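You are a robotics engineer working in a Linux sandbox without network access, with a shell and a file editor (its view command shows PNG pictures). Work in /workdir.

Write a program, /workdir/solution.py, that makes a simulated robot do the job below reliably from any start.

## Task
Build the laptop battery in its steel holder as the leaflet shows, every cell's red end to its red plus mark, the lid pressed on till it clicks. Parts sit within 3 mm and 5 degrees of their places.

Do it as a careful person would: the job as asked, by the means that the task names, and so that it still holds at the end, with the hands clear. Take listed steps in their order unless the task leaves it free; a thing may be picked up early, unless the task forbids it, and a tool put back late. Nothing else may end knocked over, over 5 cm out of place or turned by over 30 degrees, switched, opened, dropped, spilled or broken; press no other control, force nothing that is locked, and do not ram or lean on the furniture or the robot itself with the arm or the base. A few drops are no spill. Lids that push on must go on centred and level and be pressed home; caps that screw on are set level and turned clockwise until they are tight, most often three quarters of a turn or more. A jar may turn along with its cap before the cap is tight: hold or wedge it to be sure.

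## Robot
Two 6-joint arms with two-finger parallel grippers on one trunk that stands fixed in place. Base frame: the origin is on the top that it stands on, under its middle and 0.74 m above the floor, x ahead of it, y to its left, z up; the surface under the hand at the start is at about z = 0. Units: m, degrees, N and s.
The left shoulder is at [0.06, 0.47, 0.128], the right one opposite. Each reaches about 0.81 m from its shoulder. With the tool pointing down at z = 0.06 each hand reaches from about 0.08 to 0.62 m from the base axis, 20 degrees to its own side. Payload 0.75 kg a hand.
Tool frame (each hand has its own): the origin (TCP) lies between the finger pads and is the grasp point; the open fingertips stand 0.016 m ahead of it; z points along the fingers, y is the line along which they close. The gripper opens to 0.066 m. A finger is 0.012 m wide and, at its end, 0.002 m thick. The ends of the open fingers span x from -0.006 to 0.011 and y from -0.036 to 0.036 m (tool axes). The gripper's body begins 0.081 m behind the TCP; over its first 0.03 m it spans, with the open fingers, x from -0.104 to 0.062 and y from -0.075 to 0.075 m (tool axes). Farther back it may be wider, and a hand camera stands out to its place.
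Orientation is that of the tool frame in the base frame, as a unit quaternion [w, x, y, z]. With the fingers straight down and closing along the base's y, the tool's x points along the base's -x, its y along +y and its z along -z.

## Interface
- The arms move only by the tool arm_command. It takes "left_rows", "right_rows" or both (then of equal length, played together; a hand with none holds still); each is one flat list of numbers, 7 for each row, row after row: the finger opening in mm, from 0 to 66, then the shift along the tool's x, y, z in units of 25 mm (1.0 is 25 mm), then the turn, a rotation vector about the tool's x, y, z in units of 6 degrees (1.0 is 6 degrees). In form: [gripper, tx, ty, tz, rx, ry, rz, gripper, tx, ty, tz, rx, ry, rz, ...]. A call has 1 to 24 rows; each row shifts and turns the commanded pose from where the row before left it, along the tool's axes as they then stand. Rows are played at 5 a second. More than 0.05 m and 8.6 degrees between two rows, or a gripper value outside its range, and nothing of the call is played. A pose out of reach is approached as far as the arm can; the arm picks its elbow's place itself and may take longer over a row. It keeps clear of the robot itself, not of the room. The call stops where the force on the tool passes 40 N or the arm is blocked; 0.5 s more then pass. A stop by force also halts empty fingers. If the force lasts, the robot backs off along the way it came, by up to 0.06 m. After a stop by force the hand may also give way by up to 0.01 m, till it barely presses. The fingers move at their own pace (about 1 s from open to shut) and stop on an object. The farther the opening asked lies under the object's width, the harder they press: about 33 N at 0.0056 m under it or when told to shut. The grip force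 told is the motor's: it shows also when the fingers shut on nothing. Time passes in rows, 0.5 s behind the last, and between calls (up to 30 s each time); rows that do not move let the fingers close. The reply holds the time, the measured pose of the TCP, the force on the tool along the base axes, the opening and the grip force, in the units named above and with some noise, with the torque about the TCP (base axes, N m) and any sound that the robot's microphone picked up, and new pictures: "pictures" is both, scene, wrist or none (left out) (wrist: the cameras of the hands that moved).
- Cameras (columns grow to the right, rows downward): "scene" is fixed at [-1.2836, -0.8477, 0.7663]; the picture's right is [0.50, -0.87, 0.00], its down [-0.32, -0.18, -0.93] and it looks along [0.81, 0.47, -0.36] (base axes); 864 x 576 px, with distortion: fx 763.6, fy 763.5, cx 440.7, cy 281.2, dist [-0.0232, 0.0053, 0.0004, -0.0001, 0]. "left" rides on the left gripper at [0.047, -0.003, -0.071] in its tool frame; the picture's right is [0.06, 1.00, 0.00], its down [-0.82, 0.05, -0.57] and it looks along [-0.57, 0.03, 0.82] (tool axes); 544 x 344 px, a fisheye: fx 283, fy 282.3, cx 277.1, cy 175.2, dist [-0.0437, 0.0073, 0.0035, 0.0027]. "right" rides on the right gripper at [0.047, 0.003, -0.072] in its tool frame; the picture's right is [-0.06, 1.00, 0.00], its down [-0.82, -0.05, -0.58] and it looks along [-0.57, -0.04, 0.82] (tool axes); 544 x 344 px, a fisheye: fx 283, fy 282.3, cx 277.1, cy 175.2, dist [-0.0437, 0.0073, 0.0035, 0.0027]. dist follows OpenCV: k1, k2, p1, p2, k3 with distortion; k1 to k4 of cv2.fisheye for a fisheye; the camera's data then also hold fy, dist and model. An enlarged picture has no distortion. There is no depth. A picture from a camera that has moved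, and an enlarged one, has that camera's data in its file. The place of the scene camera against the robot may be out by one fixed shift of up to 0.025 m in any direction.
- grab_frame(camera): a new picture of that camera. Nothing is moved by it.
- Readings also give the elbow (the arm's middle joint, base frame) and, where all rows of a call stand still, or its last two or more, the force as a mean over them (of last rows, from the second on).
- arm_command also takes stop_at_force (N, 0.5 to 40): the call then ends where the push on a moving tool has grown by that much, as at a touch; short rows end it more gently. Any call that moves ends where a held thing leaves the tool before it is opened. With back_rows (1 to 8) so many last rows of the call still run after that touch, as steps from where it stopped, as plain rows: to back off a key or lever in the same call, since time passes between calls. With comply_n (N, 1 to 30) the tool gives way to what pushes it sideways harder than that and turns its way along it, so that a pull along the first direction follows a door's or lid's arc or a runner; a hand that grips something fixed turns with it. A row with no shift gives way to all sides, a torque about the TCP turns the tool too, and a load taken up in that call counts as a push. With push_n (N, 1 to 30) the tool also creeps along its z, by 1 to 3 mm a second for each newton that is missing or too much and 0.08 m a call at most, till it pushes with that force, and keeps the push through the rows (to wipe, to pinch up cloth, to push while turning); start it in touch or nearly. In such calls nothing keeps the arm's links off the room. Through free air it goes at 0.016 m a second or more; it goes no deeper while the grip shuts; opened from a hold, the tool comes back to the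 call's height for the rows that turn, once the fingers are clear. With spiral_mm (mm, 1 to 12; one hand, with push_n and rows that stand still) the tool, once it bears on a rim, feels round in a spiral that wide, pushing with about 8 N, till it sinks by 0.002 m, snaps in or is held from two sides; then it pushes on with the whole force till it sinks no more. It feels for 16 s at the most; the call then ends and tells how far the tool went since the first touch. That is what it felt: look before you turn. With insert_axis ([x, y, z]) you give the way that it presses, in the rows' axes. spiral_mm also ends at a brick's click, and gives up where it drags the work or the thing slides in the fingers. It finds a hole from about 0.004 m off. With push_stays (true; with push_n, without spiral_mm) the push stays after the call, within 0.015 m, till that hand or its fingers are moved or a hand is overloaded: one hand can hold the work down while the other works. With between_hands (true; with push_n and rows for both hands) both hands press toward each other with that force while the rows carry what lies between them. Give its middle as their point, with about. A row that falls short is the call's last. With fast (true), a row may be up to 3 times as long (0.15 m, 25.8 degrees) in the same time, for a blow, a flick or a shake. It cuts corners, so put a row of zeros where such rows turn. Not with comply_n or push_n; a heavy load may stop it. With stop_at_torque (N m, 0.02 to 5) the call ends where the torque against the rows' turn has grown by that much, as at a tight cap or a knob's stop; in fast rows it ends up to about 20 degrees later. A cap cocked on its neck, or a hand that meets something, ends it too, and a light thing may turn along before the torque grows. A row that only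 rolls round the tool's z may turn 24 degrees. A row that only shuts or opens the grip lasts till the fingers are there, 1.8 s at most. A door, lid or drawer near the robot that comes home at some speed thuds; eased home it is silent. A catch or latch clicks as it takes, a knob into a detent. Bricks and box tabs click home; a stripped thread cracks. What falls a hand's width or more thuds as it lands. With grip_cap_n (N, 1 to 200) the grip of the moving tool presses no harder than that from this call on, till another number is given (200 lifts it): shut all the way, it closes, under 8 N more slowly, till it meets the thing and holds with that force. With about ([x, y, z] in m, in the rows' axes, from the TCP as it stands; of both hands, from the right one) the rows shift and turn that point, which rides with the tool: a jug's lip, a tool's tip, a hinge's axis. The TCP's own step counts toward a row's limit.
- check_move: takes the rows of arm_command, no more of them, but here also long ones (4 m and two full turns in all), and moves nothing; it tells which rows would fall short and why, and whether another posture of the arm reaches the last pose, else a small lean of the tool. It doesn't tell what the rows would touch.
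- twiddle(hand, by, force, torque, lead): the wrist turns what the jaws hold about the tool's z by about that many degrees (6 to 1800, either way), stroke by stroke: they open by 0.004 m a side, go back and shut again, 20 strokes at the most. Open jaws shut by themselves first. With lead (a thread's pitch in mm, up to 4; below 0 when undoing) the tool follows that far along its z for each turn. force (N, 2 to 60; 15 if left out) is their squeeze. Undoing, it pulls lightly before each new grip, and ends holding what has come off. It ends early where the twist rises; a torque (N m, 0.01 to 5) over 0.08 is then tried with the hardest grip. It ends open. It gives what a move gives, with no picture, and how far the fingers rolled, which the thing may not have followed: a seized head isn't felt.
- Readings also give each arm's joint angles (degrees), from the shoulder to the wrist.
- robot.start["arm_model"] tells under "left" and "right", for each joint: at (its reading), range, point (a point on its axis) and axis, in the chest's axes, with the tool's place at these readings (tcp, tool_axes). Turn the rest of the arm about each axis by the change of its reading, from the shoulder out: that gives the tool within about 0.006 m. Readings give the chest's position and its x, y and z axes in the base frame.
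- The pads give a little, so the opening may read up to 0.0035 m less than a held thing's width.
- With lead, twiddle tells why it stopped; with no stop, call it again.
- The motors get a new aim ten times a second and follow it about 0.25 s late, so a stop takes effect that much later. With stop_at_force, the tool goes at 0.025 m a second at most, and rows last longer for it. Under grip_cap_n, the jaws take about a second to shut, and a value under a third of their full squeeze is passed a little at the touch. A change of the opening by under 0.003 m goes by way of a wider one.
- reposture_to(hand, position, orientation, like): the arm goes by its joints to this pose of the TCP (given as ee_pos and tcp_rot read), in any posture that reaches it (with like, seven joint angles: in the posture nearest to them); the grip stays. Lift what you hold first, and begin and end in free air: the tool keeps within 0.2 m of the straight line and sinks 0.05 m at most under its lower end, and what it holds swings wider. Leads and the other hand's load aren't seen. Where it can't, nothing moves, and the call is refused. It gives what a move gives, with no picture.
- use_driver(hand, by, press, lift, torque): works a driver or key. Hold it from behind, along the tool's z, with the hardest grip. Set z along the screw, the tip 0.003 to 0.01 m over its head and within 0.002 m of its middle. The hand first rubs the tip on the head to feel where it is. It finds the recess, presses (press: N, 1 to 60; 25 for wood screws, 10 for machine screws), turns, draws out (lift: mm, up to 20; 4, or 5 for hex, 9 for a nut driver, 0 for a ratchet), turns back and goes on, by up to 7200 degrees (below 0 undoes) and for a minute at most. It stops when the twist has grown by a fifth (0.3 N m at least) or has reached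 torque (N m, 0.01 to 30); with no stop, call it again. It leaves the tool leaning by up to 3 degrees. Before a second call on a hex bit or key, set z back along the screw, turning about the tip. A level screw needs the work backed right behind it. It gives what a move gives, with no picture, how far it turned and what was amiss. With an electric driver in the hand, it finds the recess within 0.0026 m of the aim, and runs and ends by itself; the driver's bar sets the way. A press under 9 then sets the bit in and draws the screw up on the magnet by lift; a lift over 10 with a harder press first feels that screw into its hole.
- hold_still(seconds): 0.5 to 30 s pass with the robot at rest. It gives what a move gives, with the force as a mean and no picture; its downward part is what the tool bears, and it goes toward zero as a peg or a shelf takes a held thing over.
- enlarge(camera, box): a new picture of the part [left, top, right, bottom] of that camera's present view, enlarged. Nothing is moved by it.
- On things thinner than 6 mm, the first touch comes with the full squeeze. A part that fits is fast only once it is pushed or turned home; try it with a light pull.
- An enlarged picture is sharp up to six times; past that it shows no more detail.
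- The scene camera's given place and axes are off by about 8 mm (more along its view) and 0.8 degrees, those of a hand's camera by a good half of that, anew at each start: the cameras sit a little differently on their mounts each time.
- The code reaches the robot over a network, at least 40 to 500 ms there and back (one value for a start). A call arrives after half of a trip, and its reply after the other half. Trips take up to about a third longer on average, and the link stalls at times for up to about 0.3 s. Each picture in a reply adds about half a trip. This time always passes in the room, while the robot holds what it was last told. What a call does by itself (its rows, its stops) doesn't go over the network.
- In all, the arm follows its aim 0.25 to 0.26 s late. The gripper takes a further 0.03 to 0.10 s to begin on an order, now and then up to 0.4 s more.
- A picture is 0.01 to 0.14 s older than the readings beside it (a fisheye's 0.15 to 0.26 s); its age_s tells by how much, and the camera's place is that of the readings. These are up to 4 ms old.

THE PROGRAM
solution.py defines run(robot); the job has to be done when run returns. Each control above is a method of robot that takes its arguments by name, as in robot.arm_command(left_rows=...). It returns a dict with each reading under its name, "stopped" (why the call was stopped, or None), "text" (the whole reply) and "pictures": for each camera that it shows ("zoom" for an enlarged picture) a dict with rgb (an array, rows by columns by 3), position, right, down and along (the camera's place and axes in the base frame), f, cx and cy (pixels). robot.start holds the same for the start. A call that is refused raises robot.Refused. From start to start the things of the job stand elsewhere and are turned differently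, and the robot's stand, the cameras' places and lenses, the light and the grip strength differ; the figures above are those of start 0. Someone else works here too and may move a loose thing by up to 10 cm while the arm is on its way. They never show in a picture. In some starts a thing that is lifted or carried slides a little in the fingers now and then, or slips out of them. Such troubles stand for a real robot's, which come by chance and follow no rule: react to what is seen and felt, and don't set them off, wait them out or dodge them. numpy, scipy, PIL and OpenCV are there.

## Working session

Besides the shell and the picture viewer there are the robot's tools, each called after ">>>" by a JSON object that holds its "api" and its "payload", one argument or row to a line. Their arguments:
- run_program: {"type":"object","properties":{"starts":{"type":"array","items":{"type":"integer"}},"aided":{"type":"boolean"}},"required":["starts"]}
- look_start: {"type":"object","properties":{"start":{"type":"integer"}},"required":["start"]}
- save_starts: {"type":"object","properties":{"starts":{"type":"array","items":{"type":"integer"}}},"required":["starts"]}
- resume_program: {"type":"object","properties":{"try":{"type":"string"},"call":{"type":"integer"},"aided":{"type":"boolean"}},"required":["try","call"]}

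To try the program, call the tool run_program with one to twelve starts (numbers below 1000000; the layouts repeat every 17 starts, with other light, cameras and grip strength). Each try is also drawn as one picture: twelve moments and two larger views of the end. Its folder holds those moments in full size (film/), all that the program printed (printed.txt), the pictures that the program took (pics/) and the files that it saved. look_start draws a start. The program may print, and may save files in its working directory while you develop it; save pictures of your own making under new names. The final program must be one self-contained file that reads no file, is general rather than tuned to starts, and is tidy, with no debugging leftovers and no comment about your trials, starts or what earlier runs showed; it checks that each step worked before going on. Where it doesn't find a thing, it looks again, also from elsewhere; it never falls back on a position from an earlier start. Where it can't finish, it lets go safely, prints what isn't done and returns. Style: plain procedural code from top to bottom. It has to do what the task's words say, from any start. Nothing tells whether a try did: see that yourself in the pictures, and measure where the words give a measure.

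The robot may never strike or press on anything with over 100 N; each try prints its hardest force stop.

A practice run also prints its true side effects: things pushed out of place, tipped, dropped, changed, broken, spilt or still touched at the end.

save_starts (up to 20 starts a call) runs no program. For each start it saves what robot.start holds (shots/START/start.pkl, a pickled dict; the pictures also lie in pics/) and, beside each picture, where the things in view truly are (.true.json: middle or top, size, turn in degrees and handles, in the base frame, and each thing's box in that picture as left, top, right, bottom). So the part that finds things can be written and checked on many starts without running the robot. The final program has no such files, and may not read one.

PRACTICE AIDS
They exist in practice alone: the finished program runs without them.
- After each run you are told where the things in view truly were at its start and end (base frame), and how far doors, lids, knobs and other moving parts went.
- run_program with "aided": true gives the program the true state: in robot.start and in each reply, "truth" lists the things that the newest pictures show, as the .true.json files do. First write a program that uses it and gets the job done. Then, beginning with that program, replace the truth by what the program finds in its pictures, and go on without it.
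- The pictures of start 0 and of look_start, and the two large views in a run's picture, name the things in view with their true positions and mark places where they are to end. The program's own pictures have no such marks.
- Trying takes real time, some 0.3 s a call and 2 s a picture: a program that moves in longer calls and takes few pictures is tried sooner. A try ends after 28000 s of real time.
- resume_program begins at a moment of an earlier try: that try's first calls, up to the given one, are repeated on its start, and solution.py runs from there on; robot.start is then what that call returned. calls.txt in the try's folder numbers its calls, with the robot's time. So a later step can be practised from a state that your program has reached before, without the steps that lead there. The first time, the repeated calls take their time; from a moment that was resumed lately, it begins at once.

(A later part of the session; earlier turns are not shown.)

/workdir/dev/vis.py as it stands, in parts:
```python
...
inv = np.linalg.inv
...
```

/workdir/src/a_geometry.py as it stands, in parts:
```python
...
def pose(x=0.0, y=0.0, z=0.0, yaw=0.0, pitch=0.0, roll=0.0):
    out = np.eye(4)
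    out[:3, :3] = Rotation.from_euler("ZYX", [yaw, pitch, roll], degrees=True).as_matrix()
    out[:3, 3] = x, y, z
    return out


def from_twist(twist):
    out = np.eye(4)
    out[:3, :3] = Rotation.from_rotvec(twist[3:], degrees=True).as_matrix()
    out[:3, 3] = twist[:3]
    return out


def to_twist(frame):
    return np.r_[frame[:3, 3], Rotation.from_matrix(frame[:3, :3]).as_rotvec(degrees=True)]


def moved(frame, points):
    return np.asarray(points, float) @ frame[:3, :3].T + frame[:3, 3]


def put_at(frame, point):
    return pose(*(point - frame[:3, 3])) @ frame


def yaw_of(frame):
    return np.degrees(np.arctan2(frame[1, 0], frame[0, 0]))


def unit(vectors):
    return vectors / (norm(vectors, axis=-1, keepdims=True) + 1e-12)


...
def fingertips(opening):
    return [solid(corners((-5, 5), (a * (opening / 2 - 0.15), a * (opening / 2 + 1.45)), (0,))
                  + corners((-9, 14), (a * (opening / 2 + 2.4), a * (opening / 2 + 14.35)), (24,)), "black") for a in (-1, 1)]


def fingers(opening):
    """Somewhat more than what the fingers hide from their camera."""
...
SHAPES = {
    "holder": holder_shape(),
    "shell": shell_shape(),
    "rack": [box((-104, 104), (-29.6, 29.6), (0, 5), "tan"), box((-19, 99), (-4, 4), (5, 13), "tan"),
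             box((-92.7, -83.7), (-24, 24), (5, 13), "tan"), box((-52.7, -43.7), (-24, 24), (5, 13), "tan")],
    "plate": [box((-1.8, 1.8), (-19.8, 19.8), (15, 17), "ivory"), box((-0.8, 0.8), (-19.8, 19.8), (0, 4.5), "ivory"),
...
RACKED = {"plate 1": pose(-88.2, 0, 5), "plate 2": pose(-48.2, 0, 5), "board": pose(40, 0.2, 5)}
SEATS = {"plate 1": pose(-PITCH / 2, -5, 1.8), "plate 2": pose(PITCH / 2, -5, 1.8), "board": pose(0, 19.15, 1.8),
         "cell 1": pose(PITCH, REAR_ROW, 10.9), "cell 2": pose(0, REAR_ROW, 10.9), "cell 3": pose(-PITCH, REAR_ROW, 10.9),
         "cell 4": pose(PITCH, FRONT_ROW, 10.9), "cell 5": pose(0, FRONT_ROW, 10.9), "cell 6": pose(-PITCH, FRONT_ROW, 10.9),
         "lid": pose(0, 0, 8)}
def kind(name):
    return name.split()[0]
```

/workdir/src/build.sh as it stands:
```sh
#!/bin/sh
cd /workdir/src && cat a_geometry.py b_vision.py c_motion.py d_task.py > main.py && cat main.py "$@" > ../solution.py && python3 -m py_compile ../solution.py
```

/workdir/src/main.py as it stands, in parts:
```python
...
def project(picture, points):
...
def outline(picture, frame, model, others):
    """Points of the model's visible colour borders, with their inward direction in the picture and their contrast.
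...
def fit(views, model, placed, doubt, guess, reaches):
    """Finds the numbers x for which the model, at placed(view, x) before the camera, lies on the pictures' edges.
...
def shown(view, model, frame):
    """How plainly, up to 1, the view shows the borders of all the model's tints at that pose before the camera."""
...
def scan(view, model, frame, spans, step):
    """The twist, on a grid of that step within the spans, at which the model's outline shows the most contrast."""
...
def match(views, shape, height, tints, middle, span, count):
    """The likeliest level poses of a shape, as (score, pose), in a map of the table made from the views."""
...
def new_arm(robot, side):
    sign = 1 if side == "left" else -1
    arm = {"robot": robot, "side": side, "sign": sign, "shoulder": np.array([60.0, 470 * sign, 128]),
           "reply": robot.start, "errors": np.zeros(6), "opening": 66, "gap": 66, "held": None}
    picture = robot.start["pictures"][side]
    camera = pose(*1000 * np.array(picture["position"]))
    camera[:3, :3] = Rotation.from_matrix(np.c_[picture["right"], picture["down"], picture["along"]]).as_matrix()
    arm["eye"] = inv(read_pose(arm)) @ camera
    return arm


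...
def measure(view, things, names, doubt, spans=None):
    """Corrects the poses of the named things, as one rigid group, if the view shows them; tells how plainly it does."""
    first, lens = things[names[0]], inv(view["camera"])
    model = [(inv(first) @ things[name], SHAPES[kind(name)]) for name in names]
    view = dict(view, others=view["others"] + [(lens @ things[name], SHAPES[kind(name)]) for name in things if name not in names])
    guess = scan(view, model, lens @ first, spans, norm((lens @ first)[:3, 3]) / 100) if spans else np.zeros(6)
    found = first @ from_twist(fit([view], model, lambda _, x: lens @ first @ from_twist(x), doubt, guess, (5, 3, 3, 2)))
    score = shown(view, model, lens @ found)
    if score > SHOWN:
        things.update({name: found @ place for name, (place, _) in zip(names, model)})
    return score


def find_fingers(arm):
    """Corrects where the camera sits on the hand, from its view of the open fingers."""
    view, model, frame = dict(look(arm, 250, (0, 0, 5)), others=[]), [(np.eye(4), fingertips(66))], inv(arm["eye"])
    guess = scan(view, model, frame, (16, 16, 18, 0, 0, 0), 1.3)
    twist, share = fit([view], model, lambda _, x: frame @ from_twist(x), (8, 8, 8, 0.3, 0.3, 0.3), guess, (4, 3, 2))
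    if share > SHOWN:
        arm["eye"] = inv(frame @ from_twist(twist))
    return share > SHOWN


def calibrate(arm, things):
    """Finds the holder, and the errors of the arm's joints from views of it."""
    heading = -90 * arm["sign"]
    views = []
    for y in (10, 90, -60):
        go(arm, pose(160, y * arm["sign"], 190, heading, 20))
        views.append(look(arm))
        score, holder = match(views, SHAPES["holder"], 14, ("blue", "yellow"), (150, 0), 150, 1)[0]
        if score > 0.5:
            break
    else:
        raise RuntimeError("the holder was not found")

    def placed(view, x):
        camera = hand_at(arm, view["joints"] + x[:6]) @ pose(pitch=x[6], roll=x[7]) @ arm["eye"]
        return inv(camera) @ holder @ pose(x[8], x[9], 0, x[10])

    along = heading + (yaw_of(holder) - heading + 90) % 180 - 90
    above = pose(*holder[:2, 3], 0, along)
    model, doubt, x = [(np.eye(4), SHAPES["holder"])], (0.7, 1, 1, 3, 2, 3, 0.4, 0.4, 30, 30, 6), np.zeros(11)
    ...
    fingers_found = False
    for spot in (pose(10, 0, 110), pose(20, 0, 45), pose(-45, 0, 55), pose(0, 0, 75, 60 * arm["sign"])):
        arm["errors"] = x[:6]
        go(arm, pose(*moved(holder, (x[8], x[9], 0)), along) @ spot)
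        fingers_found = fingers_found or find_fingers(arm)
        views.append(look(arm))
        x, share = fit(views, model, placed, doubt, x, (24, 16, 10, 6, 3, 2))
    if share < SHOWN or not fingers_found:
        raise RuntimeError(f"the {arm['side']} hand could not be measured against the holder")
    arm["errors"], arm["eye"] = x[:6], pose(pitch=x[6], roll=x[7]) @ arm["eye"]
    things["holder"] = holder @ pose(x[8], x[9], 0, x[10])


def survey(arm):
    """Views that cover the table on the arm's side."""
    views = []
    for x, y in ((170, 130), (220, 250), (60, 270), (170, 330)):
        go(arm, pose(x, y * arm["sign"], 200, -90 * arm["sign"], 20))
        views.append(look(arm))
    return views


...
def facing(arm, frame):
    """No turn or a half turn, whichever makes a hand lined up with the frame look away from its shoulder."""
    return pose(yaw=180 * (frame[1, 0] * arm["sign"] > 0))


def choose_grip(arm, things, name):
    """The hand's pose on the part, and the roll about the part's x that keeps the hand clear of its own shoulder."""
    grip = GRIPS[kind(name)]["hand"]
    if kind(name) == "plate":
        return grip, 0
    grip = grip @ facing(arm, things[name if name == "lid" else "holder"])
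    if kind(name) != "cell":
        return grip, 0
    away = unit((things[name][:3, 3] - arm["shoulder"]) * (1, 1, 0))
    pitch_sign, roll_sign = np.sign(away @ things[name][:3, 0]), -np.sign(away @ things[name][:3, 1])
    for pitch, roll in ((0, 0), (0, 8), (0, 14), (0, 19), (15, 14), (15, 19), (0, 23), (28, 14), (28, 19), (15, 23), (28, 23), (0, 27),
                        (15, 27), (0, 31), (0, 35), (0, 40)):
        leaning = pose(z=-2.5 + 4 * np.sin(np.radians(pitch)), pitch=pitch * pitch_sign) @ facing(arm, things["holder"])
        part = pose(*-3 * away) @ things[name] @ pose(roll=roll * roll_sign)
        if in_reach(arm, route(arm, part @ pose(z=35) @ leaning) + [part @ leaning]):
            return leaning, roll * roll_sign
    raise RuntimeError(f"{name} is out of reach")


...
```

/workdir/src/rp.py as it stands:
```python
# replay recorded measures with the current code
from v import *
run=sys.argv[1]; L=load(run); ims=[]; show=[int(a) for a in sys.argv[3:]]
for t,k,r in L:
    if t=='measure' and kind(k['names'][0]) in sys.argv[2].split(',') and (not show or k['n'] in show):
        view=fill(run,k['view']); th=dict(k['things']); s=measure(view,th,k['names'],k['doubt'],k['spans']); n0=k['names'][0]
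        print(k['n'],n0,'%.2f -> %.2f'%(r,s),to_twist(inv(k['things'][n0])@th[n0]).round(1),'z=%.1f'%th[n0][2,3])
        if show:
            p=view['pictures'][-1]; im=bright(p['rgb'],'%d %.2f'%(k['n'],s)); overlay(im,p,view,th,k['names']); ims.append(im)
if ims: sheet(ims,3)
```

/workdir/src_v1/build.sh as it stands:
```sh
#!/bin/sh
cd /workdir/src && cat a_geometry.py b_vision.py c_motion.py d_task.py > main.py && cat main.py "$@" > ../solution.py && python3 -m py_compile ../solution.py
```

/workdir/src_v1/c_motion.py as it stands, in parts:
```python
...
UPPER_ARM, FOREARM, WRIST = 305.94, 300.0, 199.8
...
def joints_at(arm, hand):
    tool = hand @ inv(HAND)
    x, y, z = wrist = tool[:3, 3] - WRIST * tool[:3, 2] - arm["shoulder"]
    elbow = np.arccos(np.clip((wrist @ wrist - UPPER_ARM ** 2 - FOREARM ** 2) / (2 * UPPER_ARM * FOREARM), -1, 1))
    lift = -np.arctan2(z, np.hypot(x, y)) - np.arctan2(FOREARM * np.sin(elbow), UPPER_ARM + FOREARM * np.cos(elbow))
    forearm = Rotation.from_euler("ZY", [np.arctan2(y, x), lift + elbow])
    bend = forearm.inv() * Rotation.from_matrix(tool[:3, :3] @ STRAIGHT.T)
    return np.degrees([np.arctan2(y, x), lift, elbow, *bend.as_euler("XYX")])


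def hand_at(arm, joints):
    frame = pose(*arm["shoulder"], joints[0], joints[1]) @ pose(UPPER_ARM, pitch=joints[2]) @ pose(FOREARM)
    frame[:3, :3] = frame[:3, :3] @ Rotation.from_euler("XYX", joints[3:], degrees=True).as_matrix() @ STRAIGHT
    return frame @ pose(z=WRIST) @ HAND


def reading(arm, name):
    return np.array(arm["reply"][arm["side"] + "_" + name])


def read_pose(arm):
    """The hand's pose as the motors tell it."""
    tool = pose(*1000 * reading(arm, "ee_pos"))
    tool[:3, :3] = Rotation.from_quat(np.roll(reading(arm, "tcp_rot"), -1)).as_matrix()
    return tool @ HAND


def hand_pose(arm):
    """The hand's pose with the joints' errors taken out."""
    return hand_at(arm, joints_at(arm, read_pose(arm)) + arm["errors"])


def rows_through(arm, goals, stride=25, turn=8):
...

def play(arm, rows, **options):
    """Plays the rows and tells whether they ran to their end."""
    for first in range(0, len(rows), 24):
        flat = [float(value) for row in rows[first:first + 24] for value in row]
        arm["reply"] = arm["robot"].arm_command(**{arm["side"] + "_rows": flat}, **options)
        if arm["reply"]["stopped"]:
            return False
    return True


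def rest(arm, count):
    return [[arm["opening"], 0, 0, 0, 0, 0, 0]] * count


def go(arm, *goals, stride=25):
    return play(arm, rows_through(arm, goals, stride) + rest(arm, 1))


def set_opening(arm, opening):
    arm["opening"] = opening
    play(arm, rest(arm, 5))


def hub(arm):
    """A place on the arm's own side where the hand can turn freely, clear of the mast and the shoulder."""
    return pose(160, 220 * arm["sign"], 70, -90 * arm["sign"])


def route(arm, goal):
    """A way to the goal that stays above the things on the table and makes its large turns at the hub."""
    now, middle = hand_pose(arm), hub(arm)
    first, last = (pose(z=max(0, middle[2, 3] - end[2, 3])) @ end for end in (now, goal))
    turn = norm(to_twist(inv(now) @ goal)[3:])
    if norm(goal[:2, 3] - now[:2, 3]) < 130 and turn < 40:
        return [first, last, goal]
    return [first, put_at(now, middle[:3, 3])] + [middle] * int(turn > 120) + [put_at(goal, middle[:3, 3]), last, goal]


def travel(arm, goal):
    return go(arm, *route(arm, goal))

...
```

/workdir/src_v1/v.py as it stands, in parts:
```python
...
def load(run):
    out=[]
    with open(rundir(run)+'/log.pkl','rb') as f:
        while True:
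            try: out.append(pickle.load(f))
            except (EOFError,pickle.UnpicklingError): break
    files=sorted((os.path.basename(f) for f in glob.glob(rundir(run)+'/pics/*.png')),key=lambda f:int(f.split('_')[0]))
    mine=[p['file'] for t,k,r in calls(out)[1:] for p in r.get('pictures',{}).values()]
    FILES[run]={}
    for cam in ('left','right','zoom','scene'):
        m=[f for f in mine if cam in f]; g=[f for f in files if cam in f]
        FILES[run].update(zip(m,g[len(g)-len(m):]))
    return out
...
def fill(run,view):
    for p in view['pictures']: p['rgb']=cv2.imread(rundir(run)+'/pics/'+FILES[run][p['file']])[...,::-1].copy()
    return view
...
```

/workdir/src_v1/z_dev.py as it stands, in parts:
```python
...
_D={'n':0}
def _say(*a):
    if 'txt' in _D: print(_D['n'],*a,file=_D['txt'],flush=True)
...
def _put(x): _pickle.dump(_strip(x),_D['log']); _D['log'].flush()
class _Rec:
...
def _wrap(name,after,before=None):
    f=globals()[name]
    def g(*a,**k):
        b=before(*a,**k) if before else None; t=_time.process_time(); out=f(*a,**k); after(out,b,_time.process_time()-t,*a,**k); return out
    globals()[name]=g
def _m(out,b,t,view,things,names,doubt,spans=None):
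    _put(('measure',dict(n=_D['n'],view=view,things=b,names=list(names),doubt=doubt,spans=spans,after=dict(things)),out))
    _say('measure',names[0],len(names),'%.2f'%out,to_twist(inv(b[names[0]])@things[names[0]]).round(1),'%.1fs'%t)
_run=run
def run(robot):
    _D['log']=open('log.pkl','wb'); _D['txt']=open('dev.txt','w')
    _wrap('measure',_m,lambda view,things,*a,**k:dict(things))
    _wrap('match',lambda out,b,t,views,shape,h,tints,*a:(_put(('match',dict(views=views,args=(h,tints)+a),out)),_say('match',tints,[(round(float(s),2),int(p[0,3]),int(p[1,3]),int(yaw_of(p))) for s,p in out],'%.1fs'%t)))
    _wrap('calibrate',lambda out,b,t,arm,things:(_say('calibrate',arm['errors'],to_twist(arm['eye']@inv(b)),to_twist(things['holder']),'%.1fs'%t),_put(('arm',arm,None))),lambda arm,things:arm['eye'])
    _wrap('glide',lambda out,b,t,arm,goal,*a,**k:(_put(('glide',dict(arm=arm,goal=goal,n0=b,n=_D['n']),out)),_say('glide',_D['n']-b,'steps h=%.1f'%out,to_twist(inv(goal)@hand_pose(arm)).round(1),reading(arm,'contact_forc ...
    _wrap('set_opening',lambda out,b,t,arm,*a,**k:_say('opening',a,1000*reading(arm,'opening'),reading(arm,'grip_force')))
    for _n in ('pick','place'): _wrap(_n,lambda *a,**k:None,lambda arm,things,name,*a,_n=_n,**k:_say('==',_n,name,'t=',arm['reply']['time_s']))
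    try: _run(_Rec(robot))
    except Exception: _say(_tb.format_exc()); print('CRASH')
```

```bash
cd /workdir/src && python3 - <<'E'
s=open('c_motion.py').read()
a=s.index('def play(')
s=s[:a]+'''def play(arm, rows, **options):
    for first in range(0, len(rows), 24):
        flat = [float(value) for row in rows[first:first + 24] for value in row]
        arm["reply"] = arm["robot"].arm_command(**{arm["side"] + "_rows": flat}, **options)
        if arm["reply"]["stopped"]:
            raise RuntimeError(arm["reply"]["stopped"])


def rest(arm, count):
    return [[arm["opening"], 0, 0, 0, 0, 0, 0]] * count


def go(arm, *goals, stride=25):
    play(arm, rows_through(arm, goals, stride) + rest(arm, 1))


def set_opening(arm, opening):
    arm["opening"] = opening
    play(arm, rest(arm, 4))


def outward(arm, point):
    return unit((point - arm["shoulder"]) * (1, 1, 0))


def rise(arm, height):
    """Lifts the hand slowly by at least that much, leaning the aim against the sag toward the shoulder."""
    start = hand_pose(arm)
    go(arm, pose(*5 * outward(arm, start[:3, 3]) + (0, 0, 14)) @ start, pose(*6 * outward(arm, start[:3, 3]) + (0, 0, height + 14)) @ start, stride=6)
    short = start[2, 3] + height - hand_pose(arm)[2, 3]
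    if short > 3:
        go(arm, pose(z=short + 3) @ hand_pose(arm), stride=6)


def hub(arm):
    """A place on the arm's own side where the hand can turn freely, clear of the mast and the shoulder."""
    return pose(160, 220 * arm["sign"], 70, -90 * arm["sign"])


def route(arm, goal):
    """A way to the goal that stays above the things on the table and makes its large turns at the hub."""
    now, middle = hand_pose(arm), hub(arm)
    first, last = (pose(z=max(0, middle[2, 3] - end[2, 3])) @ end for end in (now, goal))
    turn = norm(to_twist(inv(now) @ goal)[3:])
    if norm(goal[:2, 3] - now[:2, 3]) < 170 and turn < 40:
        return [first, last, goal]
    return [first, put_at(now, middle[:3, 3])] + [middle] * int(turn > 120) + [put_at(goal, middle[:3, 3]), last, goal]


def travel(arm, goal):
    go(arm, *route(arm, goal))


def in_reach(arm, goals):
    flat = [float(value) for row in rows_through(arm, goals, 1000, 90) for value in row]
    return "short" not in arm["robot"].check_move(**{arm["side"] + "_rows": flat})["text"]


def park(arm):
    spot = pose(220, 330 * arm["sign"], 180, -90 * arm["sign"])
    if norm(spot[:3, 3] - hand_pose(arm)[:3, 3]) > 60:
        travel(arm, spot)


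def glide(arm, goal, up=(0, 0, 1), guided=0.0, beyond=0.0):
    """Lowers the hand to the goal, or up to `beyond` past it, till it bears on something; gives its height above the goal.

    Short even steps keep the joints sliding, and each makes up for part of the sideways error, except
    over the last `guided` mm, where the slot steers.
    """
    up, pushes, last = np.array(up, float), [], np.inf
    for _ in range(60):
        now = hand_pose(arm)
        error = goal[:3, 3] - now[:3, 3]
        height = -error @ up
        pushes.append(reading(arm, "contact_force") @ up)
        if height < 0.5 - beyond or pushes[-1] - np.median(pushes[:5]) > 6.5:
            break
        step, gain = np.clip(0.09 * height, 1.5, 5), 0.55 * (height > guided)
        across = np.cross((0, 0, 1), outward(arm, now[:3, 3]))
        aside = gain * (error + height * up)
        turn = np.degrees(np.cross(aside @ across * across, up) / (WRIST + 16)) + gain * (to_twist(goal @ inv(now))[3:] @ up) * up
        go(arm, put_at(from_twist(np.r_[0, 0, 0, turn]) @ now, now[:3, 3] + aside - step * up))
    return height


'''
s=s.replace("up, pushes, last = np.array(up, float), [], np.inf","up, pushes = np.array(up, float), []")
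open('c_motion.py','w').write(s)
E
cat > d_task.py <<'E'
# ---------------------------------------------------------------- finding things

SHOWN = 0.35  # the least score at which a thing counts as seen
# For each kind: the height of its tell-tale colours, those colours, the height of its origin and the least score in a map.
LOOKS = {"shell": (5, ("red", "black"), 0, 0.35), "lid": (10, ("black",), 0, 0.4), "rack": (5, ("tan",), 0, 0.35),
         "cell": (15, ("green", "red"), 14, 0.4)}


def new_arm(robot, side):
    sign = 1 if side == "left" else -1
    arm = {"robot": robot, "side": side, "sign": sign, "shoulder": np.array([60.0, 470 * sign, 128]),
           "reply": robot.start, "errors": np.zeros(6), "opening": 66, "held": None}
    picture = robot.start["pictures"][side]
    camera = pose(*1000 * np.array(picture["position"]))
    camera[:3, :3] = Rotation.from_matrix(np.c_[picture["right"], picture["down"], picture["along"]]).as_matrix()
    arm["eye"] = inv(read_pose(arm)) @ camera
    return arm


def look(arm, zoom=0, toward=None):
    """A view from the hand's camera; zoom adds an enlargement, that many pixels wide, round a point."""
    play(arm, rest(arm, 2), pictures="wrist")
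    pictures, hand = [arm["reply"]["pictures"][arm["side"]]], hand_pose(arm)
    if zoom:
        middle = project(pictures[0], moved(inv(hand @ arm["eye"]), [toward]))[0]
        left, top = np.clip(middle - zoom / 2, 0, np.array(pictures[0]["rgb"].shape[1::-1]) - zoom).astype(int).tolist()
        pictures.append(arm["robot"].enlarge(camera=arm["side"], box=[left, top, left + zoom, top + zoom])["pictures"]["zoom"])
    gap = GRIPS[kind(arm["held"])]["width"] if arm["held"] else arm["opening"]
    return {"pictures": pictures, "hand": hand, "camera": hand @ arm["eye"], "joints": joints_at(arm, read_pose(arm)),
            "others": [(inv(arm["eye"]), fingers(gap))]}


def measure(view, things, names, doubt, *searches):
    """Corrects the poses of the named things, as one rigid group, if the view shows them; tells how plainly it does.

    doubt and each search hold three shifts and three turns along the axes of the first thing.
    """
    first, lens = things[names[0]], inv(view["camera"])
    model = [(inv(first) @ things[name], SHAPES[kind(name)]) for name in names]
    view = dict(view, others=view["others"] + [(lens @ things[name], SHAPES[kind(name)]) for name in things if name not in names])
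    guess = np.eye(4)
    for spans in searches:
        guess = guess @ from_twist(scan(view, model, lens @ first @ guess, spans, norm((lens @ first)[:3, 3]) / 100))
    found = first @ from_twist(fit([view], model, lambda _, x: lens @ first @ from_twist(x), doubt, to_twist(guess), (5, 3, 3, 2)))
    score = shown(view, model, lens @ found)
    if score > SHOWN:
        things.update({name: found @ place for name, (place, _) in zip(names, model)})
    return score


def find_fingers(arm):
    """Corrects where the camera sits on the hand, from its view of the open fingers."""
    view = dict(look(arm, 250, moved(hand_pose(arm), (0, 0, 5))), others=[])
    model, frame = [(np.eye(4), fingertips(66))], inv(arm["eye"])
    guess = scan(view, model, frame, (16, 16, 18, 0, 0, 0), 1.3)
    found = frame @ from_twist(fit([view], model, lambda _, x: frame @ from_twist(x), (8, 8, 8, 0.3, 0.3, 0.3), guess, (4, 3, 2)))
    if shown(view, model, found) < 0.6:
        return False
    arm["eye"] = inv(found)
    return True


def calibrate(arm, things):
    """Finds the holder, and the errors of the arm's joints from views of it."""
    heading = -90 * arm["sign"]
    views = []
    for y in (30, 100, -50):
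        go(arm, pose(160, y * arm["sign"], 180, heading, 15 + y / 10))
        views.append(look(arm))
        score, holder = match(views, SHAPES["holder"], 14, ("blue", "yellow"), (150, 0), 170, 1)[0]
        if score > 0.5:
            break
    else:
        raise RuntimeError("the holder was not found")

    def placed(view, x):
        camera = hand_at(arm, view["joints"] + x[:6]) @ pose(pitch=x[6], roll=x[7]) @ arm["eye"]
        return inv(camera) @ holder @ pose(x[8], x[9], 0, x[10])

    along = heading + (yaw_of(holder) - heading + 90) % 180 - 90
    model, doubt = [(np.eye(4), SHAPES["holder"])], (0.7, 1, 1, 3, 2, 3, 0.4, 0.4, 30, 30, 6)
    x = fit(views, model, placed, doubt, np.r_[arm["errors"], np.zeros(5)], (14, 10, 6, 3))
    fingers_found = False
    for spot in (pose(10, 0, 110), pose(20, 0, 45), pose(-45, 0, 55), pose(0, 0, 75, 60 * arm["sign"])):
        arm["errors"] = x[:6]
        go(arm, pose(*moved(holder, (x[8], x[9], 0)), along) @ spot)
        fingers_found = fingers_found or find_fingers(arm)
        views.append(look(arm))
        x = fit(views, model, placed, doubt, x, (24, 16, 10, 6, 3, 2))
    if not fingers_found or min(shown(view, model, placed(view, x)) for view in views[-5:]) < 0.6:
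        arm["errors"] = np.zeros(6)
        raise RuntimeError(f"the {arm['side']} hand could not be measured against the holder")
    arm["errors"], arm["eye"] = x[:6], pose(pitch=x[6], roll=x[7]) @ arm["eye"]
    things["holder"] = holder @ pose(x[8], x[9], 0, x[10])


def survey(arm):
    """Views that cover the table on the arm's side."""
    views = []
    arm["opening"] = 66
    travel(arm, pose(z=110) @ hub(arm))
    for x, y in ((220, 250), (170, 330), (60, 270), (170, 130), (150, 30)):
        go(arm, pose(x, y * arm["sign"], 200, -90 * arm["sign"], min(20, 10 + y / 10)))
        views.append(look(arm))
    return views


def confirm(views, wanted, spot):
    """The score and the pose of a thing near that spot, in the view that shows most of it."""
    model = [(spot, SHAPES[wanted])]
    view = max(views, key=lambda view: len(outline(view["pictures"][0], inv(view["camera"]), model, view["others"])["points"]))
    tries = []
    for yaw in (0, 180) if wanted in ("lid", "rack") else (0,):
        group = {wanted: spot @ pose(yaw=yaw)}
        if wanted == "rack":
            group["board"] = group["rack"] @ RACKED["board"]
        tries.append((measure(view, group, list(group), (8, 8, 2, 0.5, 0.5, 4), (9, 9, 0, 0, 0, 4)), group[wanted]))
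    return max(tries, key=lambda found: found[0])


def spot_things(arm, views, wanted, built):
    """The poses of the loose things of that kind that the views show, the one to take first at the front."""
    height, tints, base, least = LOOKS[wanted]
    found = match(views, SHAPES[wanted], height, tints, (140, 170 * arm["sign"]), 320, 9 if wanted == "cell" else 4)
    found = [confirm(views, wanted, pose(z=base) @ spot) for score, spot in found if score > least]
    spots = [place for name, place in built.items() if kind(name) == wanted]
    count = len(spots)
    for score, spot in sorted(found, key=lambda found: -found[0]):
        if score > SHOWN and all(norm(spot[:2, 3] - other[:2, 3]) > 14 for other in spots):
            spots.append(spot)
    return sorted(spots[count:6], key=lambda spot: abs(spot[1, 3])) if wanted == "cell" else spots[count:count + 1]


# ---------------------------------------------------------------- handling

# For each kind: the hand's pose on it, the width held, the opening to take it and to let it go,
# the height over its seat at which it may first touch, and that from which the seat steers it.
GRIPS = {"shell": {"hand": pose(z=6.5), "width": 55.3, "open": 66, "free": 66, "touch": 7, "guided": 4},
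         "plate": {"hand": pose(z=11.5, yaw=90), "width": 3.6, "open": 16, "free": 30, "touch": 9, "guided": 0},
         "board": {"hand": pose(0, 2.4, 11.8), "width": 6.4, "open": 18, "free": 22, "touch": 9, "guided": 5},
         "cell": {"hand": pose(z=-2), "width": 18, "open": 25, "free": 21.5, "touch": 15, "guided": 5},
         "lid": {"hand": pose(z=7), "width": 59, "open": 66, "free": 66, "touch": 8, "guided": 3}}


def facing(arm, frame):
    """No turn or a half turn, whichever makes a hand lined up with the frame look away from its shoulder."""
    return pose(yaw=180 * (frame[1, 0] * arm["sign"] > 0))


def choose_grip(arm, things, name):
    """The hand's pose on the part, and the roll about the part's x that keeps the hand clear of its own shoulder."""
    grip = GRIPS[kind(name)]["hand"]
    if kind(name) == "plate":
        return grip, 0
    grip = grip @ facing(arm, things["holder"])
    if kind(name) != "cell":
        return grip, 0
    away = outward(arm, things[name][:3, 3])
    pitch_sign, roll_sign = np.sign(away @ things[name][:3, 0]), -np.sign(away @ things[name][:3, 1])
    for pitch, roll in ((0, 0), (0, 8), (0, 14), (0, 19), (15, 14), (15, 19), (0, 23), (28, 14), (28, 19), (15, 23), (28, 23), (0, 27),
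                        (15, 27), (0, 31), (0, 35), (0, 40)):
        leaning = pose(z=-2 + roll / 16 + pitch / 15, pitch=pitch * pitch_sign) @ facing(arm, things["holder"])
        part = pose(*-3 * away) @ things[name] @ pose(roll=roll * roll_sign)
        if in_reach(arm, route(arm, part @ pose(z=35) @ leaning) + [part @ leaning]):
            return leaning, roll * roll_sign
    raise RuntimeError(f"{name} is out of reach")


def holds(arm):
    width = GRIPS[kind(arm["held"])]["width"]
    return width - 2.4 < 1000 * reading(arm, "opening") < width + 1.5


def draw_out(arm):
    """Slides a long part out from under the arm's foot, just above the table."""
    hand = hand_pose(arm)
    for shift in range(0, 100, 5):
        shoulder = moved(inv(hand @ pose(shift)), arm["shoulder"])
        if norm(np.maximum(np.abs(shoulder[:2]) - (109, 30), 0)) > 125:
            break
    if shift:
        go(arm, hand @ pose(6, 0, 14, pitch=-3), hand @ pose(shift + 3, 0, 14, pitch=-3), stride=8)


def pick(arm, things, name, group):
    spec = GRIPS[kind(name)]
    grip, roll = choose_grip(arm, things, name)
    arm["opening"] = max(spec["open"], 45)
    travel(arm, things[name] @ pose(roll=roll) @ pose(z=55) @ grip)
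    if measure(look(arm), things, group, (8, 8, 3, 0.4, 0.4, 4), (15, 15, 0, 0, 0, 6)) < SHOWN:
        raise RuntimeError(f"{name} is not where it was seen")
    go(arm, things[name] @ pose(roll=roll) @ pose(z=24) @ grip)
    view = look(arm, 0 if spec["width"] > 50 else 210, things[name][:3, 3])
    if measure(view, things, group, (2, 2, 2, 0.4, 0.4, 1), (3, 3, 0, 0, 0, 0)) < SHOWN:
        raise RuntimeError(f"{name} is not where it was seen")
    if name == "board":
        measure(view, things, [name], (2, 1, 0.5, 1, 0.1, 1), (3, 0, 0, 0, 0, 0))
    arm["opening"] = spec["open"]
    part = things[name] @ pose(roll=roll)
    height = glide(arm, part @ grip, part[:3, 2])
    set_opening(arm, 0)
    arm["held"], arm["grasp"] = name, inv(grip) @ pose(z=-height)
    if not holds(arm):
        raise RuntimeError(f"{name} was not gripped")
    if spec["width"] > 50:
        draw_out(arm)
    rise(arm, 15)


def see_held(arm, things, view):
    name = arm["held"]
    held = {name: view["hand"] @ arm["grasp"]}
    if kind(name) == "plate":
        score = measure(view, held, [name], (0.2, 3, 1, 4, 0.7, 0.7), (0, 9, 0, 0, 0, 0))
    else:
        score = measure(view, held, [name], (3, 0.2, 1.5, 0.01 if kind(name) == "cell" else 1, 4, 1), (8, 0, 0, 0, 8, 0))
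    things[name], arm["grasp"] = held[name], inv(view["hand"]) @ held[name]
    return score


def see_seat(things, view, name, span):
    if name == "shell":
        return measure(view, things, ["holder"], (0.3, 1, 0.3, 0.1, 0.1, 0.2))
    group = ["shell"] + [other for other in things if other in ("holder", *SEATS) and other != name and in_holder(things, other)]
    score = measure(view, things, group, (4, 4, 1, 0.3, 0.3, 2), (span, span, 0, 0, 0, span / 6))
    return score


def in_holder(things, name):
    return np.all(np.abs(moved(inv(things["holder"]), things[name][:3, 3])[:2]) < (115, 35))


def seat_of(things, name):
    return things["holder"] @ pose(z=12) if name == "shell" else things["shell"] @ SEATS[name]


def place(arm, things, name):
    spec = GRIPS[kind(name)]
    zoom = 0 if spec["width"] > 50 else 190
    travel(arm, pose(z=spec["touch"] + 35) @ seat_of(things, name) @ inv(arm["grasp"]))
    view = look(arm)
    see_held(arm, things, view)
    if name != "shell":
        see_seat(things, view, name, 14)
    for nudge in (0, 0.7, -0.7):
        go(arm, pose(z=spec["touch"] + 17) @ seat_of(things, name) @ inv(arm["grasp"]), stride=10)
        view = look(arm, zoom, moved(hand_pose(arm), (-15, 0, -5)))
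        see_held(arm, things, view)
        see_seat(things, view, name, 0)
        seat = seat_of(things, name) @ (pose(y=nudge) if name == "board" else pose(nudge))
        glide(arm, seat @ inv(arm["grasp"]), guided=spec["guided"], beyond=3)
        see_held(arm, things, look(arm, zoom, moved(hand_pose(arm), (-15, 0, -5))))
        off = to_twist(inv(seat_of(things, name)) @ things[name])
        print(name, "held", off.round(1))
        if off[2] < (5.8 if kind(name) in ("cell", "lid") else 3) and abs(off[4]) < 3:
            break
        rise(arm, spec["touch"] + 25)
    arm["held"] = None
    set_opening(arm, spec["free"])
    rise(arm, 25)
    set_opening(arm, 66)
    things[name] = seat_of(things, name)
    view = look(arm, zoom and 220, things[name][:3, 3])
    see_seat(things, view, name, 0)
    score = measure(view, things, [name], (1, 1, 2, 0.01 if kind(name) == "cell" else 2, 4, 1), (2, 2, 4, 0, 0 if spec["width"] > 50 else 9, 0))
    print(name, round(score, 2), to_twist(inv(seat_of(things, name)) @ things[name]).round(1))
    if name != "shell":
        things[name] = seat_of(things, name)


def assemble(arms, things, spots, names):
    for name in names:
        wanted = "rack" if name in RACKED else kind(name)
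        arm = arms[int((things["holder"][1, 0] < 0) != (wanted == "cell"))]
        park(arms[arm is arms[0]])
        if wanted not in spots:
            views = survey(arm)
            for other in ("cell",) if wanted == "cell" else ("shell", "rack", "lid"):
                spots[other] = spot_things(arm, views, other, things)
        if name not in things:
            things[wanted if name in RACKED else name] = spots[wanted].pop(0)
            if name in RACKED:
                things.update({other: things["rack"] @ place for other, place in RACKED.items()})
        if name == "lid":
            arm["opening"] = 66
            travel(arm, things["shell"] @ pose(z=45) @ facing(arm, things["shell"]))
            see_seat(things, look(arm), name, 14)
        pick(arm, things, name, ["rack"] + list(RACKED)[list(RACKED).index(name):] if name in RACKED else [name])
        place(arm, things, name)


def run(robot):
    arms = [new_arm(robot, side) for side in ("left", "right")]
    things = {}
    for arm in arms:
        go(arm, pose(220, 330 * arm["sign"], 210, 0), pose(220, 330 * arm["sign"], 200, -90 * arm["sign"]))
    for arm in arms:
        park(arms[arm is arms[0]])
        calibrate(arm, things)
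    assemble(arms, things, {}, ["shell", *SEATS])
E
python3 - <<'E'
s=open('/workdir/src/z_dev.py').read()
s=s.replace("def _m(out,b,t,view,things,names,doubt,spans=None):","def _m(out,b,t,view,things,names,doubt,*spans):")
s=s.replace("    try: _run(_Rec(robot))","""    _wrap('assemble',lambda *a,**k:None,lambda arms,things,spots,*a:_D.update(job=dict(arms=arms,things=things,spots=spots)))
    for _n in ('pick','place','park'): _wrap(_n,lambda *a,**k:_note(),lambda *a,**k:_note())
    try: _run(_Rec(robot))""")
s=s.replace("_run=run\n","""def _note():
    if 'job' in _D: _put(('note',_D['job'],None))
_print=print
def print(*a,**k):
    if 'file' in k: _print(*a,**k)
    else: _say('PRINT',*a); _D.get('loud') and _print(*a)
_run=run
""").replace("print('CRASH')","_print('CRASH')")
open('/workdir/src/z_dev.py','w').write(s)
s=open('/workdir/src/rp.py').read()
open('/workdir/src/rp.py','w').write(s.replace("k['spans'])","*k['spans'])"))
E
./build.sh; python3 - <<'E'
import sys; sys.path.insert(0,'/workdir/src')
from v import *
import time
for run in ('14:0','14:9'):
    L=load(run); seen=set()
    for t,k,r in L:
        if t=='match' and len(k['views'])==4 and k['views'][0]['pictures'][0]['file'] not in seen:
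            seen.add(k['views'][0]['pictures'][0]['file']); views=[fill(run,v) for v in k['views']]; arm={'sign':np.sign(views[0]['hand'][1,3])}
            for w in LOOKS:
                t0=time.time(); h,ti,base,least=LOOKS[w]
                f=match(views,SHAPES[w],h,ti,(140,170*arm['sign']),320,9 if w=='cell' else 4)
                print(run,arm['sign'],w,[(round(float(s),2),round(float(c[0]),2),*c[1][:3,3].round().astype(int).tolist(),int(yaw_of(c[1]))) for s,p in f if s>least for c in [confirm(views,w,pose(z=base)@p)]],round(time.time()-t0,1))
E
```

```text
14:0 1.0 shell [] 1.7
14:0 1.0 lid [(0.72, 0.28, 38, 422, 0, -9), (0.44, 0.13, -92, 450, 0, 165), (0.42, 0.17, 45, 388, 0, -33)] 1.0
14:0 1.0 rack [(0.57, 0.19, 95, 310, 0, 171), (0.57, 0.14, 80, 225, 0, 171), (0.42, 0.27, 88, 268, 0, -15)] 1.1
14:0 1.0 cell [(1.01, 1.0, 38, 224, 14, -8), (1.01, 0.99, 136, 210, 14, 171), (1.0, 1.0, 52, 323, 14, -7), (0.99, 0.99, 148, 260, 14, -8), (0.97, 1.0, 154, 309, 14, -7), (0.97, 1.0, 45, 274, 14, 172), (0.46, 0.23, 65, 250, 14, -90), (0.44, 0.44, 168, 232, 14, 73), (0.43, 0.5, 15, 253, 14, 89)] 1.7
14:0 -1.0 shell [(0.99, 0.94, -10, -271, -1, -90), (0.42, 0.39, -11, -415, 0, -90), (0.41, 0.33, -50, -382, 0, 72), (0.39, 0.22, 25, -212, 0, -126)] 2.3
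14:0 -1.0 lid [(0.84, 0.83, 75, -241, -1, -86), (0.75, 0.24, -75, -445, 0, 12), (0.63, 0.19, 58, -425, 0, 5), (0.56, 0.47, 5, -337, 0, 103)] 1.0
14:0 -1.0 rack [(0.89, 0.97, 183, -245, 0, -95)] 0.8
14:0 -1.0 cell [] 0.7
14:9 1.0 shell [(0.99, 0.81, 250, 247, -2, 89), (0.36, 0.22, 282, 290, 0, -105)] 1.5
14:9 1.0 lid [(0.86, 0.83, 97, 240, -2, 82), (0.77, 0.15, -70, 448, 0, -15), (0.65, 0.2, 62, 428, 0, -5), (0.6, 0.54, 247, 244, 1, -90)] 1.0
14:9 1.0 rack [(0.84, 0.95, -10, 211, 0, 96)] 0.7
14:9 1.0 cell [] 0.7
14:9 -1.0 shell [] 1.0
14:9 -1.0 lid [(0.75, 0.27, -88, -445, 0, 12), (0.66, 0.11, 45, -425, 0, -174), (0.43, 0.32, 170, 148, 0, -3)] 1.0
14:9 -1.0 rack [(0.57, 0.12, 160, -278, 0, -15), (0.54, 0.28, 138, -362, 0, -15), (0.46, 0.37, 6, 127, 0, 97), (0.41, 0.19, 148, -320, 0, 158)] 1.3
14:9 -1.0 cell [(1.0, 1.0, 174, -378, 14, 165), (0.99, 0.99, 103, -256, 14, -14), (0.98, 1.0, 199, -281, 14, 165), (0.98, 0.99, 187, -330, 14, -14), (0.97, 1.0, 90, -305, 14, 165), (0.97, 1.0, 77, -353, 14, 165), (0.45, 0.51, 168, -298, 14, 83), (0.45, 0.5, 123, -288, 14, 66), (0.42, 0.47, 71, -274, 14, -112)] 2.0
```

```bash
cd /workdir/src && sed -i 's/if score > SHOWN and all(norm(spot/if score > 0.62 and all(norm(spot/' d_task.py && ./build.sh z_dev.py
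```

```text
(no output)
```

>>> {"api": "run_program", "payload": {
  "starts": [0,1,5,13],
  "aided": true
}}

```text
start 0: the program ran to its end; ended at 30 s after 14 calls; force stops 0; side effects: none; picture: runs/018_start0/film.png
truly, at the start (base frame, m): steel battery holder middle [0.151, 0.02, 0.009], turned -74.0 degrees; lower battery shell middle [-0.009, -0.273, 0.006], turned -90.0 degrees; contact plate middle [0.189, -0.157, 0.014], turned -95.0 degrees; contact plate middle [0.186, -0.197, 0.014], turned -95.0 degrees; protection board middle [0.181, -0.285, 0.013], turned -95.0 degrees; lithium cell middle [0.052, 0.328, 0.014], turned -8.0 degrees; lithium cell middle [0.045, 0.279, 0.014], turned 172.0 degrees; lithium cell middle [0.039, 0.229, 0.014], turned -8.0 degrees; lithium cell middle [0.151, 0.315, 0.014], turned -8.0 degrees; lithium cell middle [0.144, 0.265, 0.014], turned -8.0 degrees; lithium cell middle [0.138, 0.216, 0.014], turned 172.0 degrees; battery lid middle [0.076, -0.241, 0.007], turned -86.0 degrees; slotted parts rack middle [0.182, -0.245, 0.007], turned -95.0 degrees; leaflet middle [0.415, -0.091, 0.133], turned -102.0 degrees; cell rack middle [0.095, 0.272, 0.004], turned -98.0 degrees
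truly, at the end (base frame, m): steel battery holder middle [0.234, 0.062, 0.009], turned -71.0 degrees; lower battery shell middle [-0.009, -0.273, 0.006], turned -90.0 degrees; contact plate middle [0.189, -0.157, 0.014], turned -95.0 degrees; contact plate middle [0.186, -0.197, 0.014], turned -95.0 degrees; protection board middle [0.181, -0.285, 0.013], turned -95.0 degrees; lithium cell middle [0.052, 0.328, 0.014], turned -8.0 degrees; lithium cell middle [0.045, 0.279, 0.014], turned 172.0 degrees; lithium cell middle [0.039, 0.229, 0.014], turned -8.0 degrees; lithium cell middle [0.151, 0.315, 0.014], turned -8.0 degrees; lithium cell middle [0.144, 0.265, 0.014], turned -8.0 degrees; lithium cell middle [0.138, 0.216, 0.014], turned 172.0 degrees; battery lid middle [0.076, -0.241, 0.007], turned -86.0 degrees; slotted parts rack middle [0.182, -0.245, 0.007], turned -95.0 degrees; cell rack middle [0.095, 0.272, 0.004], turned -98.0 degrees; leaflet middle [0.415, -0.091, 0.133], turned -102.0 degrees
CRASH

start 1: the program ran to its end; ended at 112 s after 64 calls; force stops 0; side effects: none; picture: runs/018_start1/film.png
truly, at the start (base frame, m): steel battery holder middle [0.178, -0.045, 0.009], turned 78.0 degrees; lower battery shell middle [0.251, 0.23, 0.006], turned 87.0 degrees; contact plate middle [0.004, 0.109, 0.014], turned 98.0 degrees; contact plate middle [-0.002, 0.149, 0.014], turned 98.0 degrees; protection board middle [-0.017, 0.235, 0.013], turned 98.0 degrees; lithium cell middle [0.199, -0.37, 0.014], turned 164.0 degrees; lithium cell middle [0.212, -0.322, 0.014], turned -16.0 degrees; lithium cell middle [0.226, -0.274, 0.014], turned 164.0 degrees; lithium cell middle [0.103, -0.343, 0.014], turned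 164.0 degrees; lithium cell middle [0.116, -0.295, 0.014], turned 164.0 degrees; lithium cell middle [0.13, -0.247, 0.014], turned -16.0 degrees; battery lid middle [0.165, 0.234, 0.007], turned 90.0 degrees; cell rack middle [0.164, -0.309, 0.004], turned 74.0 degrees; slotted parts rack middle [-0.009, 0.196, 0.007], turned 98.0 degrees
truly, at the end (base frame, m): steel battery holder middle [0.178, -0.045, 0.009], turned 78.0 degrees; lower battery shell middle [0.171, 0.122, 0.023], turned 76.0 degrees; contact plate middle [0.004, 0.109, 0.014], turned 98.0 degrees; contact plate middle [-0.002, 0.149, 0.014], turned 98.0 degrees; protection board middle [-0.017, 0.235, 0.013], turned 98.0 degrees; lithium cell middle [0.199, -0.37, 0.014], turned 164.0 degrees; lithium cell middle [0.212, -0.322, 0.014], turned -16.0 degrees; lithium cell middle [0.226, -0.274, 0.014], turned 164.0 degrees; lithium cell middle [0.103, -0.343, 0.014], turned 164.0 degrees; lithium cell middle [0.116, -0.295, 0.014], turned 164.0 degrees; lithium cell middle [0.13, -0.247, 0.014], turned -16.0 degrees; battery lid middle [0.165, 0.234, 0.007], turned 90.0 degrees; cell rack middle [0.164, -0.309, 0.004], turned 74.0 degrees; slotted parts rack middle [-0.009, 0.196, 0.007], turned 98.0 degrees; leaflet middle [-0.183, -0.052, 0.133], turned 86.0 degrees
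CRASH

start 5: the program ran to its end; ended at 31 s after 14 calls; force stops 0; side effects: none; picture: runs/018_start5/film.png
truly, at the start (base frame, m): steel battery holder middle [0.129, 0.031, 0.009], turned -89.0 degrees; lower battery shell middle [0.002, -0.3, 0.006], turned -89.0 degrees; contact plate middle [0.225, -0.195, 0.014], turned -99.0 degrees; contact plate middle [0.218, -0.235, 0.014], turned -99.0 degrees; protection board middle [0.207, -0.322, 0.013], turned -99.0 degrees; lithium cell middle [0.002, 0.343, 0.014], turned 1.0 degrees; lithium cell middle [0.003, 0.293, 0.014], turned -179.0 degrees; lithium cell middle [0.004, 0.243, 0.014], turned 1.0 degrees; lithium cell middle [0.102, 0.345, 0.014], turned 1.0 degrees; lithium cell middle [0.103, 0.295, 0.014], turned 1.0 degrees; lithium cell middle [0.104, 0.245, 0.014], turned -179.0 degrees; battery lid middle [0.112, -0.256, 0.007], turned -89.0 degrees; slotted parts rack middle [0.211, -0.282, 0.007], turned -99.0 degrees; cell rack middle [0.053, 0.294, 0.004], turned -89.0 degrees
truly, at the end (base frame, m): steel battery holder middle [0.203, 0.017, 0.009], turned -104.0 degrees; lower battery shell middle [0.002, -0.3, 0.006], turned -89.0 degrees; contact plate middle [0.225, -0.195, 0.014], turned -99.0 degrees; contact plate middle [0.218, -0.235, 0.014], turned -99.0 degrees; protection board middle [0.207, -0.322, 0.013], turned -99.0 degrees; lithium cell middle [0.002, 0.343, 0.014], turned 1.0 degrees; lithium cell middle [0.003, 0.293, 0.014], turned -179.0 degrees; lithium cell middle [0.004, 0.243, 0.014], turned 1.0 degrees; lithium cell middle [0.102, 0.345, 0.014], turned 1.0 degrees; lithium cell middle [0.103, 0.295, 0.014], turned 1.0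 degrees; lithium cell middle [0.104, 0.245, 0.014], turned -179.0 degrees; battery lid middle [0.112, -0.256, 0.007], turned -89.0 degrees; slotted parts rack middle [0.211, -0.282, 0.007], turned -99.0 degrees; leaflet middle [0.383, -0.01, 0.133], turned -87.0 degrees; cell rack middle [0.053, 0.294, 0.004], turned -89.0 degrees
CRASH

start 13: the program ran to its end; ended at 1403 s after 1074 calls; force stops 0; side effects: none; picture: runs/018_start13/film.png
truly, at the start (base frame, m): steel battery holder middle [0.149, 0.019, 0.009], turned -102.0 degrees; lower battery shell middle [-0.009, -0.232, 0.006], turned -80.0 degrees; contact plate middle [0.192, -0.215, 0.014], turned -86.0 degrees; contact plate middle [0.195, -0.255, 0.014], turned -86.0 degrees; protection board middle [0.204, -0.343, 0.013], turned -86.0 degrees; lithium cell middle [0.063, 0.334, 0.014], turned -6.0 degrees; lithium cell middle [0.058, 0.284, 0.014], turned 174.0 degrees; lithium cell middle [0.053, 0.234, 0.014], turned -6.0 degrees; lithium cell middle [0.163, 0.323, 0.014], turned -6.0 degrees; lithium cell middle [0.157, 0.273, 0.014], turned -6.0 degrees; lithium cell middle [0.152, 0.224, 0.014], turned 174.0 degrees; battery lid middle [0.091, -0.295, 0.007], turned -89.0 degrees; leaflet middle [0.415, -0.046, 0.133], turned -72.0 degrees; slotted parts rack middle [0.199, -0.303, 0.007], turned -86.0 degrees; cell rack middle [0.108, 0.279, 0.004], turned -96.0 degrees
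truly, at the end (base frame, m): steel battery holder middle [0.149, 0.019, 0.009], turned -102.0 degrees; lower battery shell middle [0.149, 0.02, 0.018], turned -102.0 degrees; contact plate middle [0.152, 0.056, 0.022], turned -102.0 degrees; contact plate middle [0.137, -0.014, 0.022], turned -102.0 degrees; protection board middle [0.209, -0.006, 0.003], turned -102.0 degrees; lithium cell middle [0.149, 0.094, 0.023], turned -102.0 degrees; lithium cell middle [0.119, -0.047, 0.023], turned -102.0 degrees; lithium cell middle [0.155, 0.018, 0.026], turned -101.0 degrees; lithium cell middle [0.133, 0.023, 0.023], turned -102.0 degrees; lithium cell middle [0.17, 0.088, 0.023], turned -102.0 degrees; lithium cell middle [0.14, -0.052, 0.023], turned -102.0 degrees; battery lid middle [0.148, 0.013, 0.034], turned -103.0 degrees; cell rack middle [0.108, 0.279, 0.004], turned -96.0 degrees; leaflet middle [0.415, -0.046, 0.133], turned -72.0 degrees; slotted parts rack middle [0.196, -0.308, 0.007], turned -86.0 degrees
```

```bash
cd /workdir/runs; for d in 018*; do echo $d; grep "PRINT\|TEXT\|Error" $d/dev.txt | cut -c1-200; done
```

```text
018_start0
    raise RuntimeError(f"the {arm['side']} hand could not be measured against the holder")
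RuntimeError: the left hand could not be measured against the holder
018_start1
64 TEXT stopped in row 15 (left hand): the held thing left the tool; the commanded pose is now the measured one stopped in row 15 (left hand): the held thing left the tool; the commanded pose is now t
    raise RuntimeError(arm["reply"]["stopped"])
RuntimeError: stopped in row 15 (left hand): the held thing left the tool; the commanded pose is now the measured one
018_start13
91 PRINT shell held [-0.7  0.6 -0.8  0.6 -0.2 -0.1]
95 PRINT shell 0.98 [-1.   0.5 -0.9  0.5 -0.2  0. ]
145 PRINT plate 1 held [-0.6  0.5  1.9 -1.  -0.5  0.2]
150 PRINT plate 1 0.89 [ 1.7 -0.2 -0.7 -0.2  3.9 -0.1]
201 PRINT plate 2 held [-0.4  2.1  0.1 -1.6  0.8 -0.1]
207 PRINT plate 2 0.87 [ 1.  -0.6 -0.1  0.1  6.5  0. ]
260 PRINT board held [-1.4 -0.3 -0.1  0.  -5.1  0. ]
298 PRINT board held [-2.4  0.6 -0.5  0.6 -5.2  0. ]
331 PRINT board held [-2.7 -0.3  5.5 -1.1 -1.   0.2]
338 PRINT board 0.26 [ 0.3 -1.1 -3.   0.1 -1.   0.8]
400 PRINT cell 1 held [ 2.2  0.6  7.1  0.1 -6.4  0.5]
427 PRINT cell 1 held [ 0.9  0.4  7.2  0.7 -8.9 -0.1]
451 PRINT cell 1 held [-0.7  0.1  7.7  0.1 -6.8 -0.2]
458 PRINT cell 1 0.97 [-0.4 -0.3  6.2 -0.1 -5.1  0.2]
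510 PRINT cell 2 held [-0.5  0.2  5.7  0.5 -4.5 -0. ]
538 PRINT cell 2 held [-0.5  0.2  6.1  0.5 -2.9  0.2]
565 PRINT cell 2 held [-0.5  0.3  6.2  1.  -3.4  0.2]
572 PRINT cell 2 0.98 [ 0.6  0.6  4.  -0.2 -4.   0.3]
626 PRINT cell 3 held [ 1.1  0.4  3.6  0.9  1.4 -0.2]
631 PRINT cell 3 0.95 [ 0.2 -0.3  1.6 -0.   1.2  0. ]
683 PRINT cell 4 held [-0.3 -0.   6.4  0.8 -7.4  0.1]
713 PRINT cell 4 held [ 1.   0.5  7.3  0.9 -7.8 -0.4]
741 PRINT cell 4 held [-0.4  0.8  8.3  0.2 -2.2 -0.3]
747 PRINT cell 4 0.93 [ 2.1  1.3  4.1 -0.1 -1.   0.7]
797 PRINT cell 5 held [-0.7  0.   7.6  0.1  1.7 -0.2]
825 PRINT cell 5 held [ 1.4  0.9  6.9  1.5 -2.   0.1]
852 PRINT cell 5 held [-1.8  0.8  6.6  0.5 -1.7  0.3]
859 PRINT cell 5 0.96 [-0.6 -0.2  3.4 -0.1 -0.  -0.1]
915 PRINT cell 6 held [ 1.4  0.9  6.6  0.4  8.  -0.2]
942 PRINT cell 6 held [ 1.   0.4  6.3  1.4 -2.2 -0. ]
969 PRINT cell 6 held [-0.3  0.8  5.   1.6 -3.8  0.1]
975 PRINT cell 6 0.98 [ 0.  -0.2  3.   0.2  0.4 -0. ]
1017 PRINT lid held [-1.8 -0.  11.7 -0.3  0.5  0. ]
1044 PRINT lid held [-1.8  0.6  7.5  0.3  2.7 -0.2]
1068 PRINT lid held [-0.9  0.8  7.6  0.2  2.7 -0.1]
1074 PRINT lid 0.65 [-0.3  1.4  3.3 -1.1  0.8 -0.1]
018_start5
    raise RuntimeError(f"the {arm['side']} hand could not be measured against the holder")
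RuntimeError: the left hand could not be measured against the holder
```

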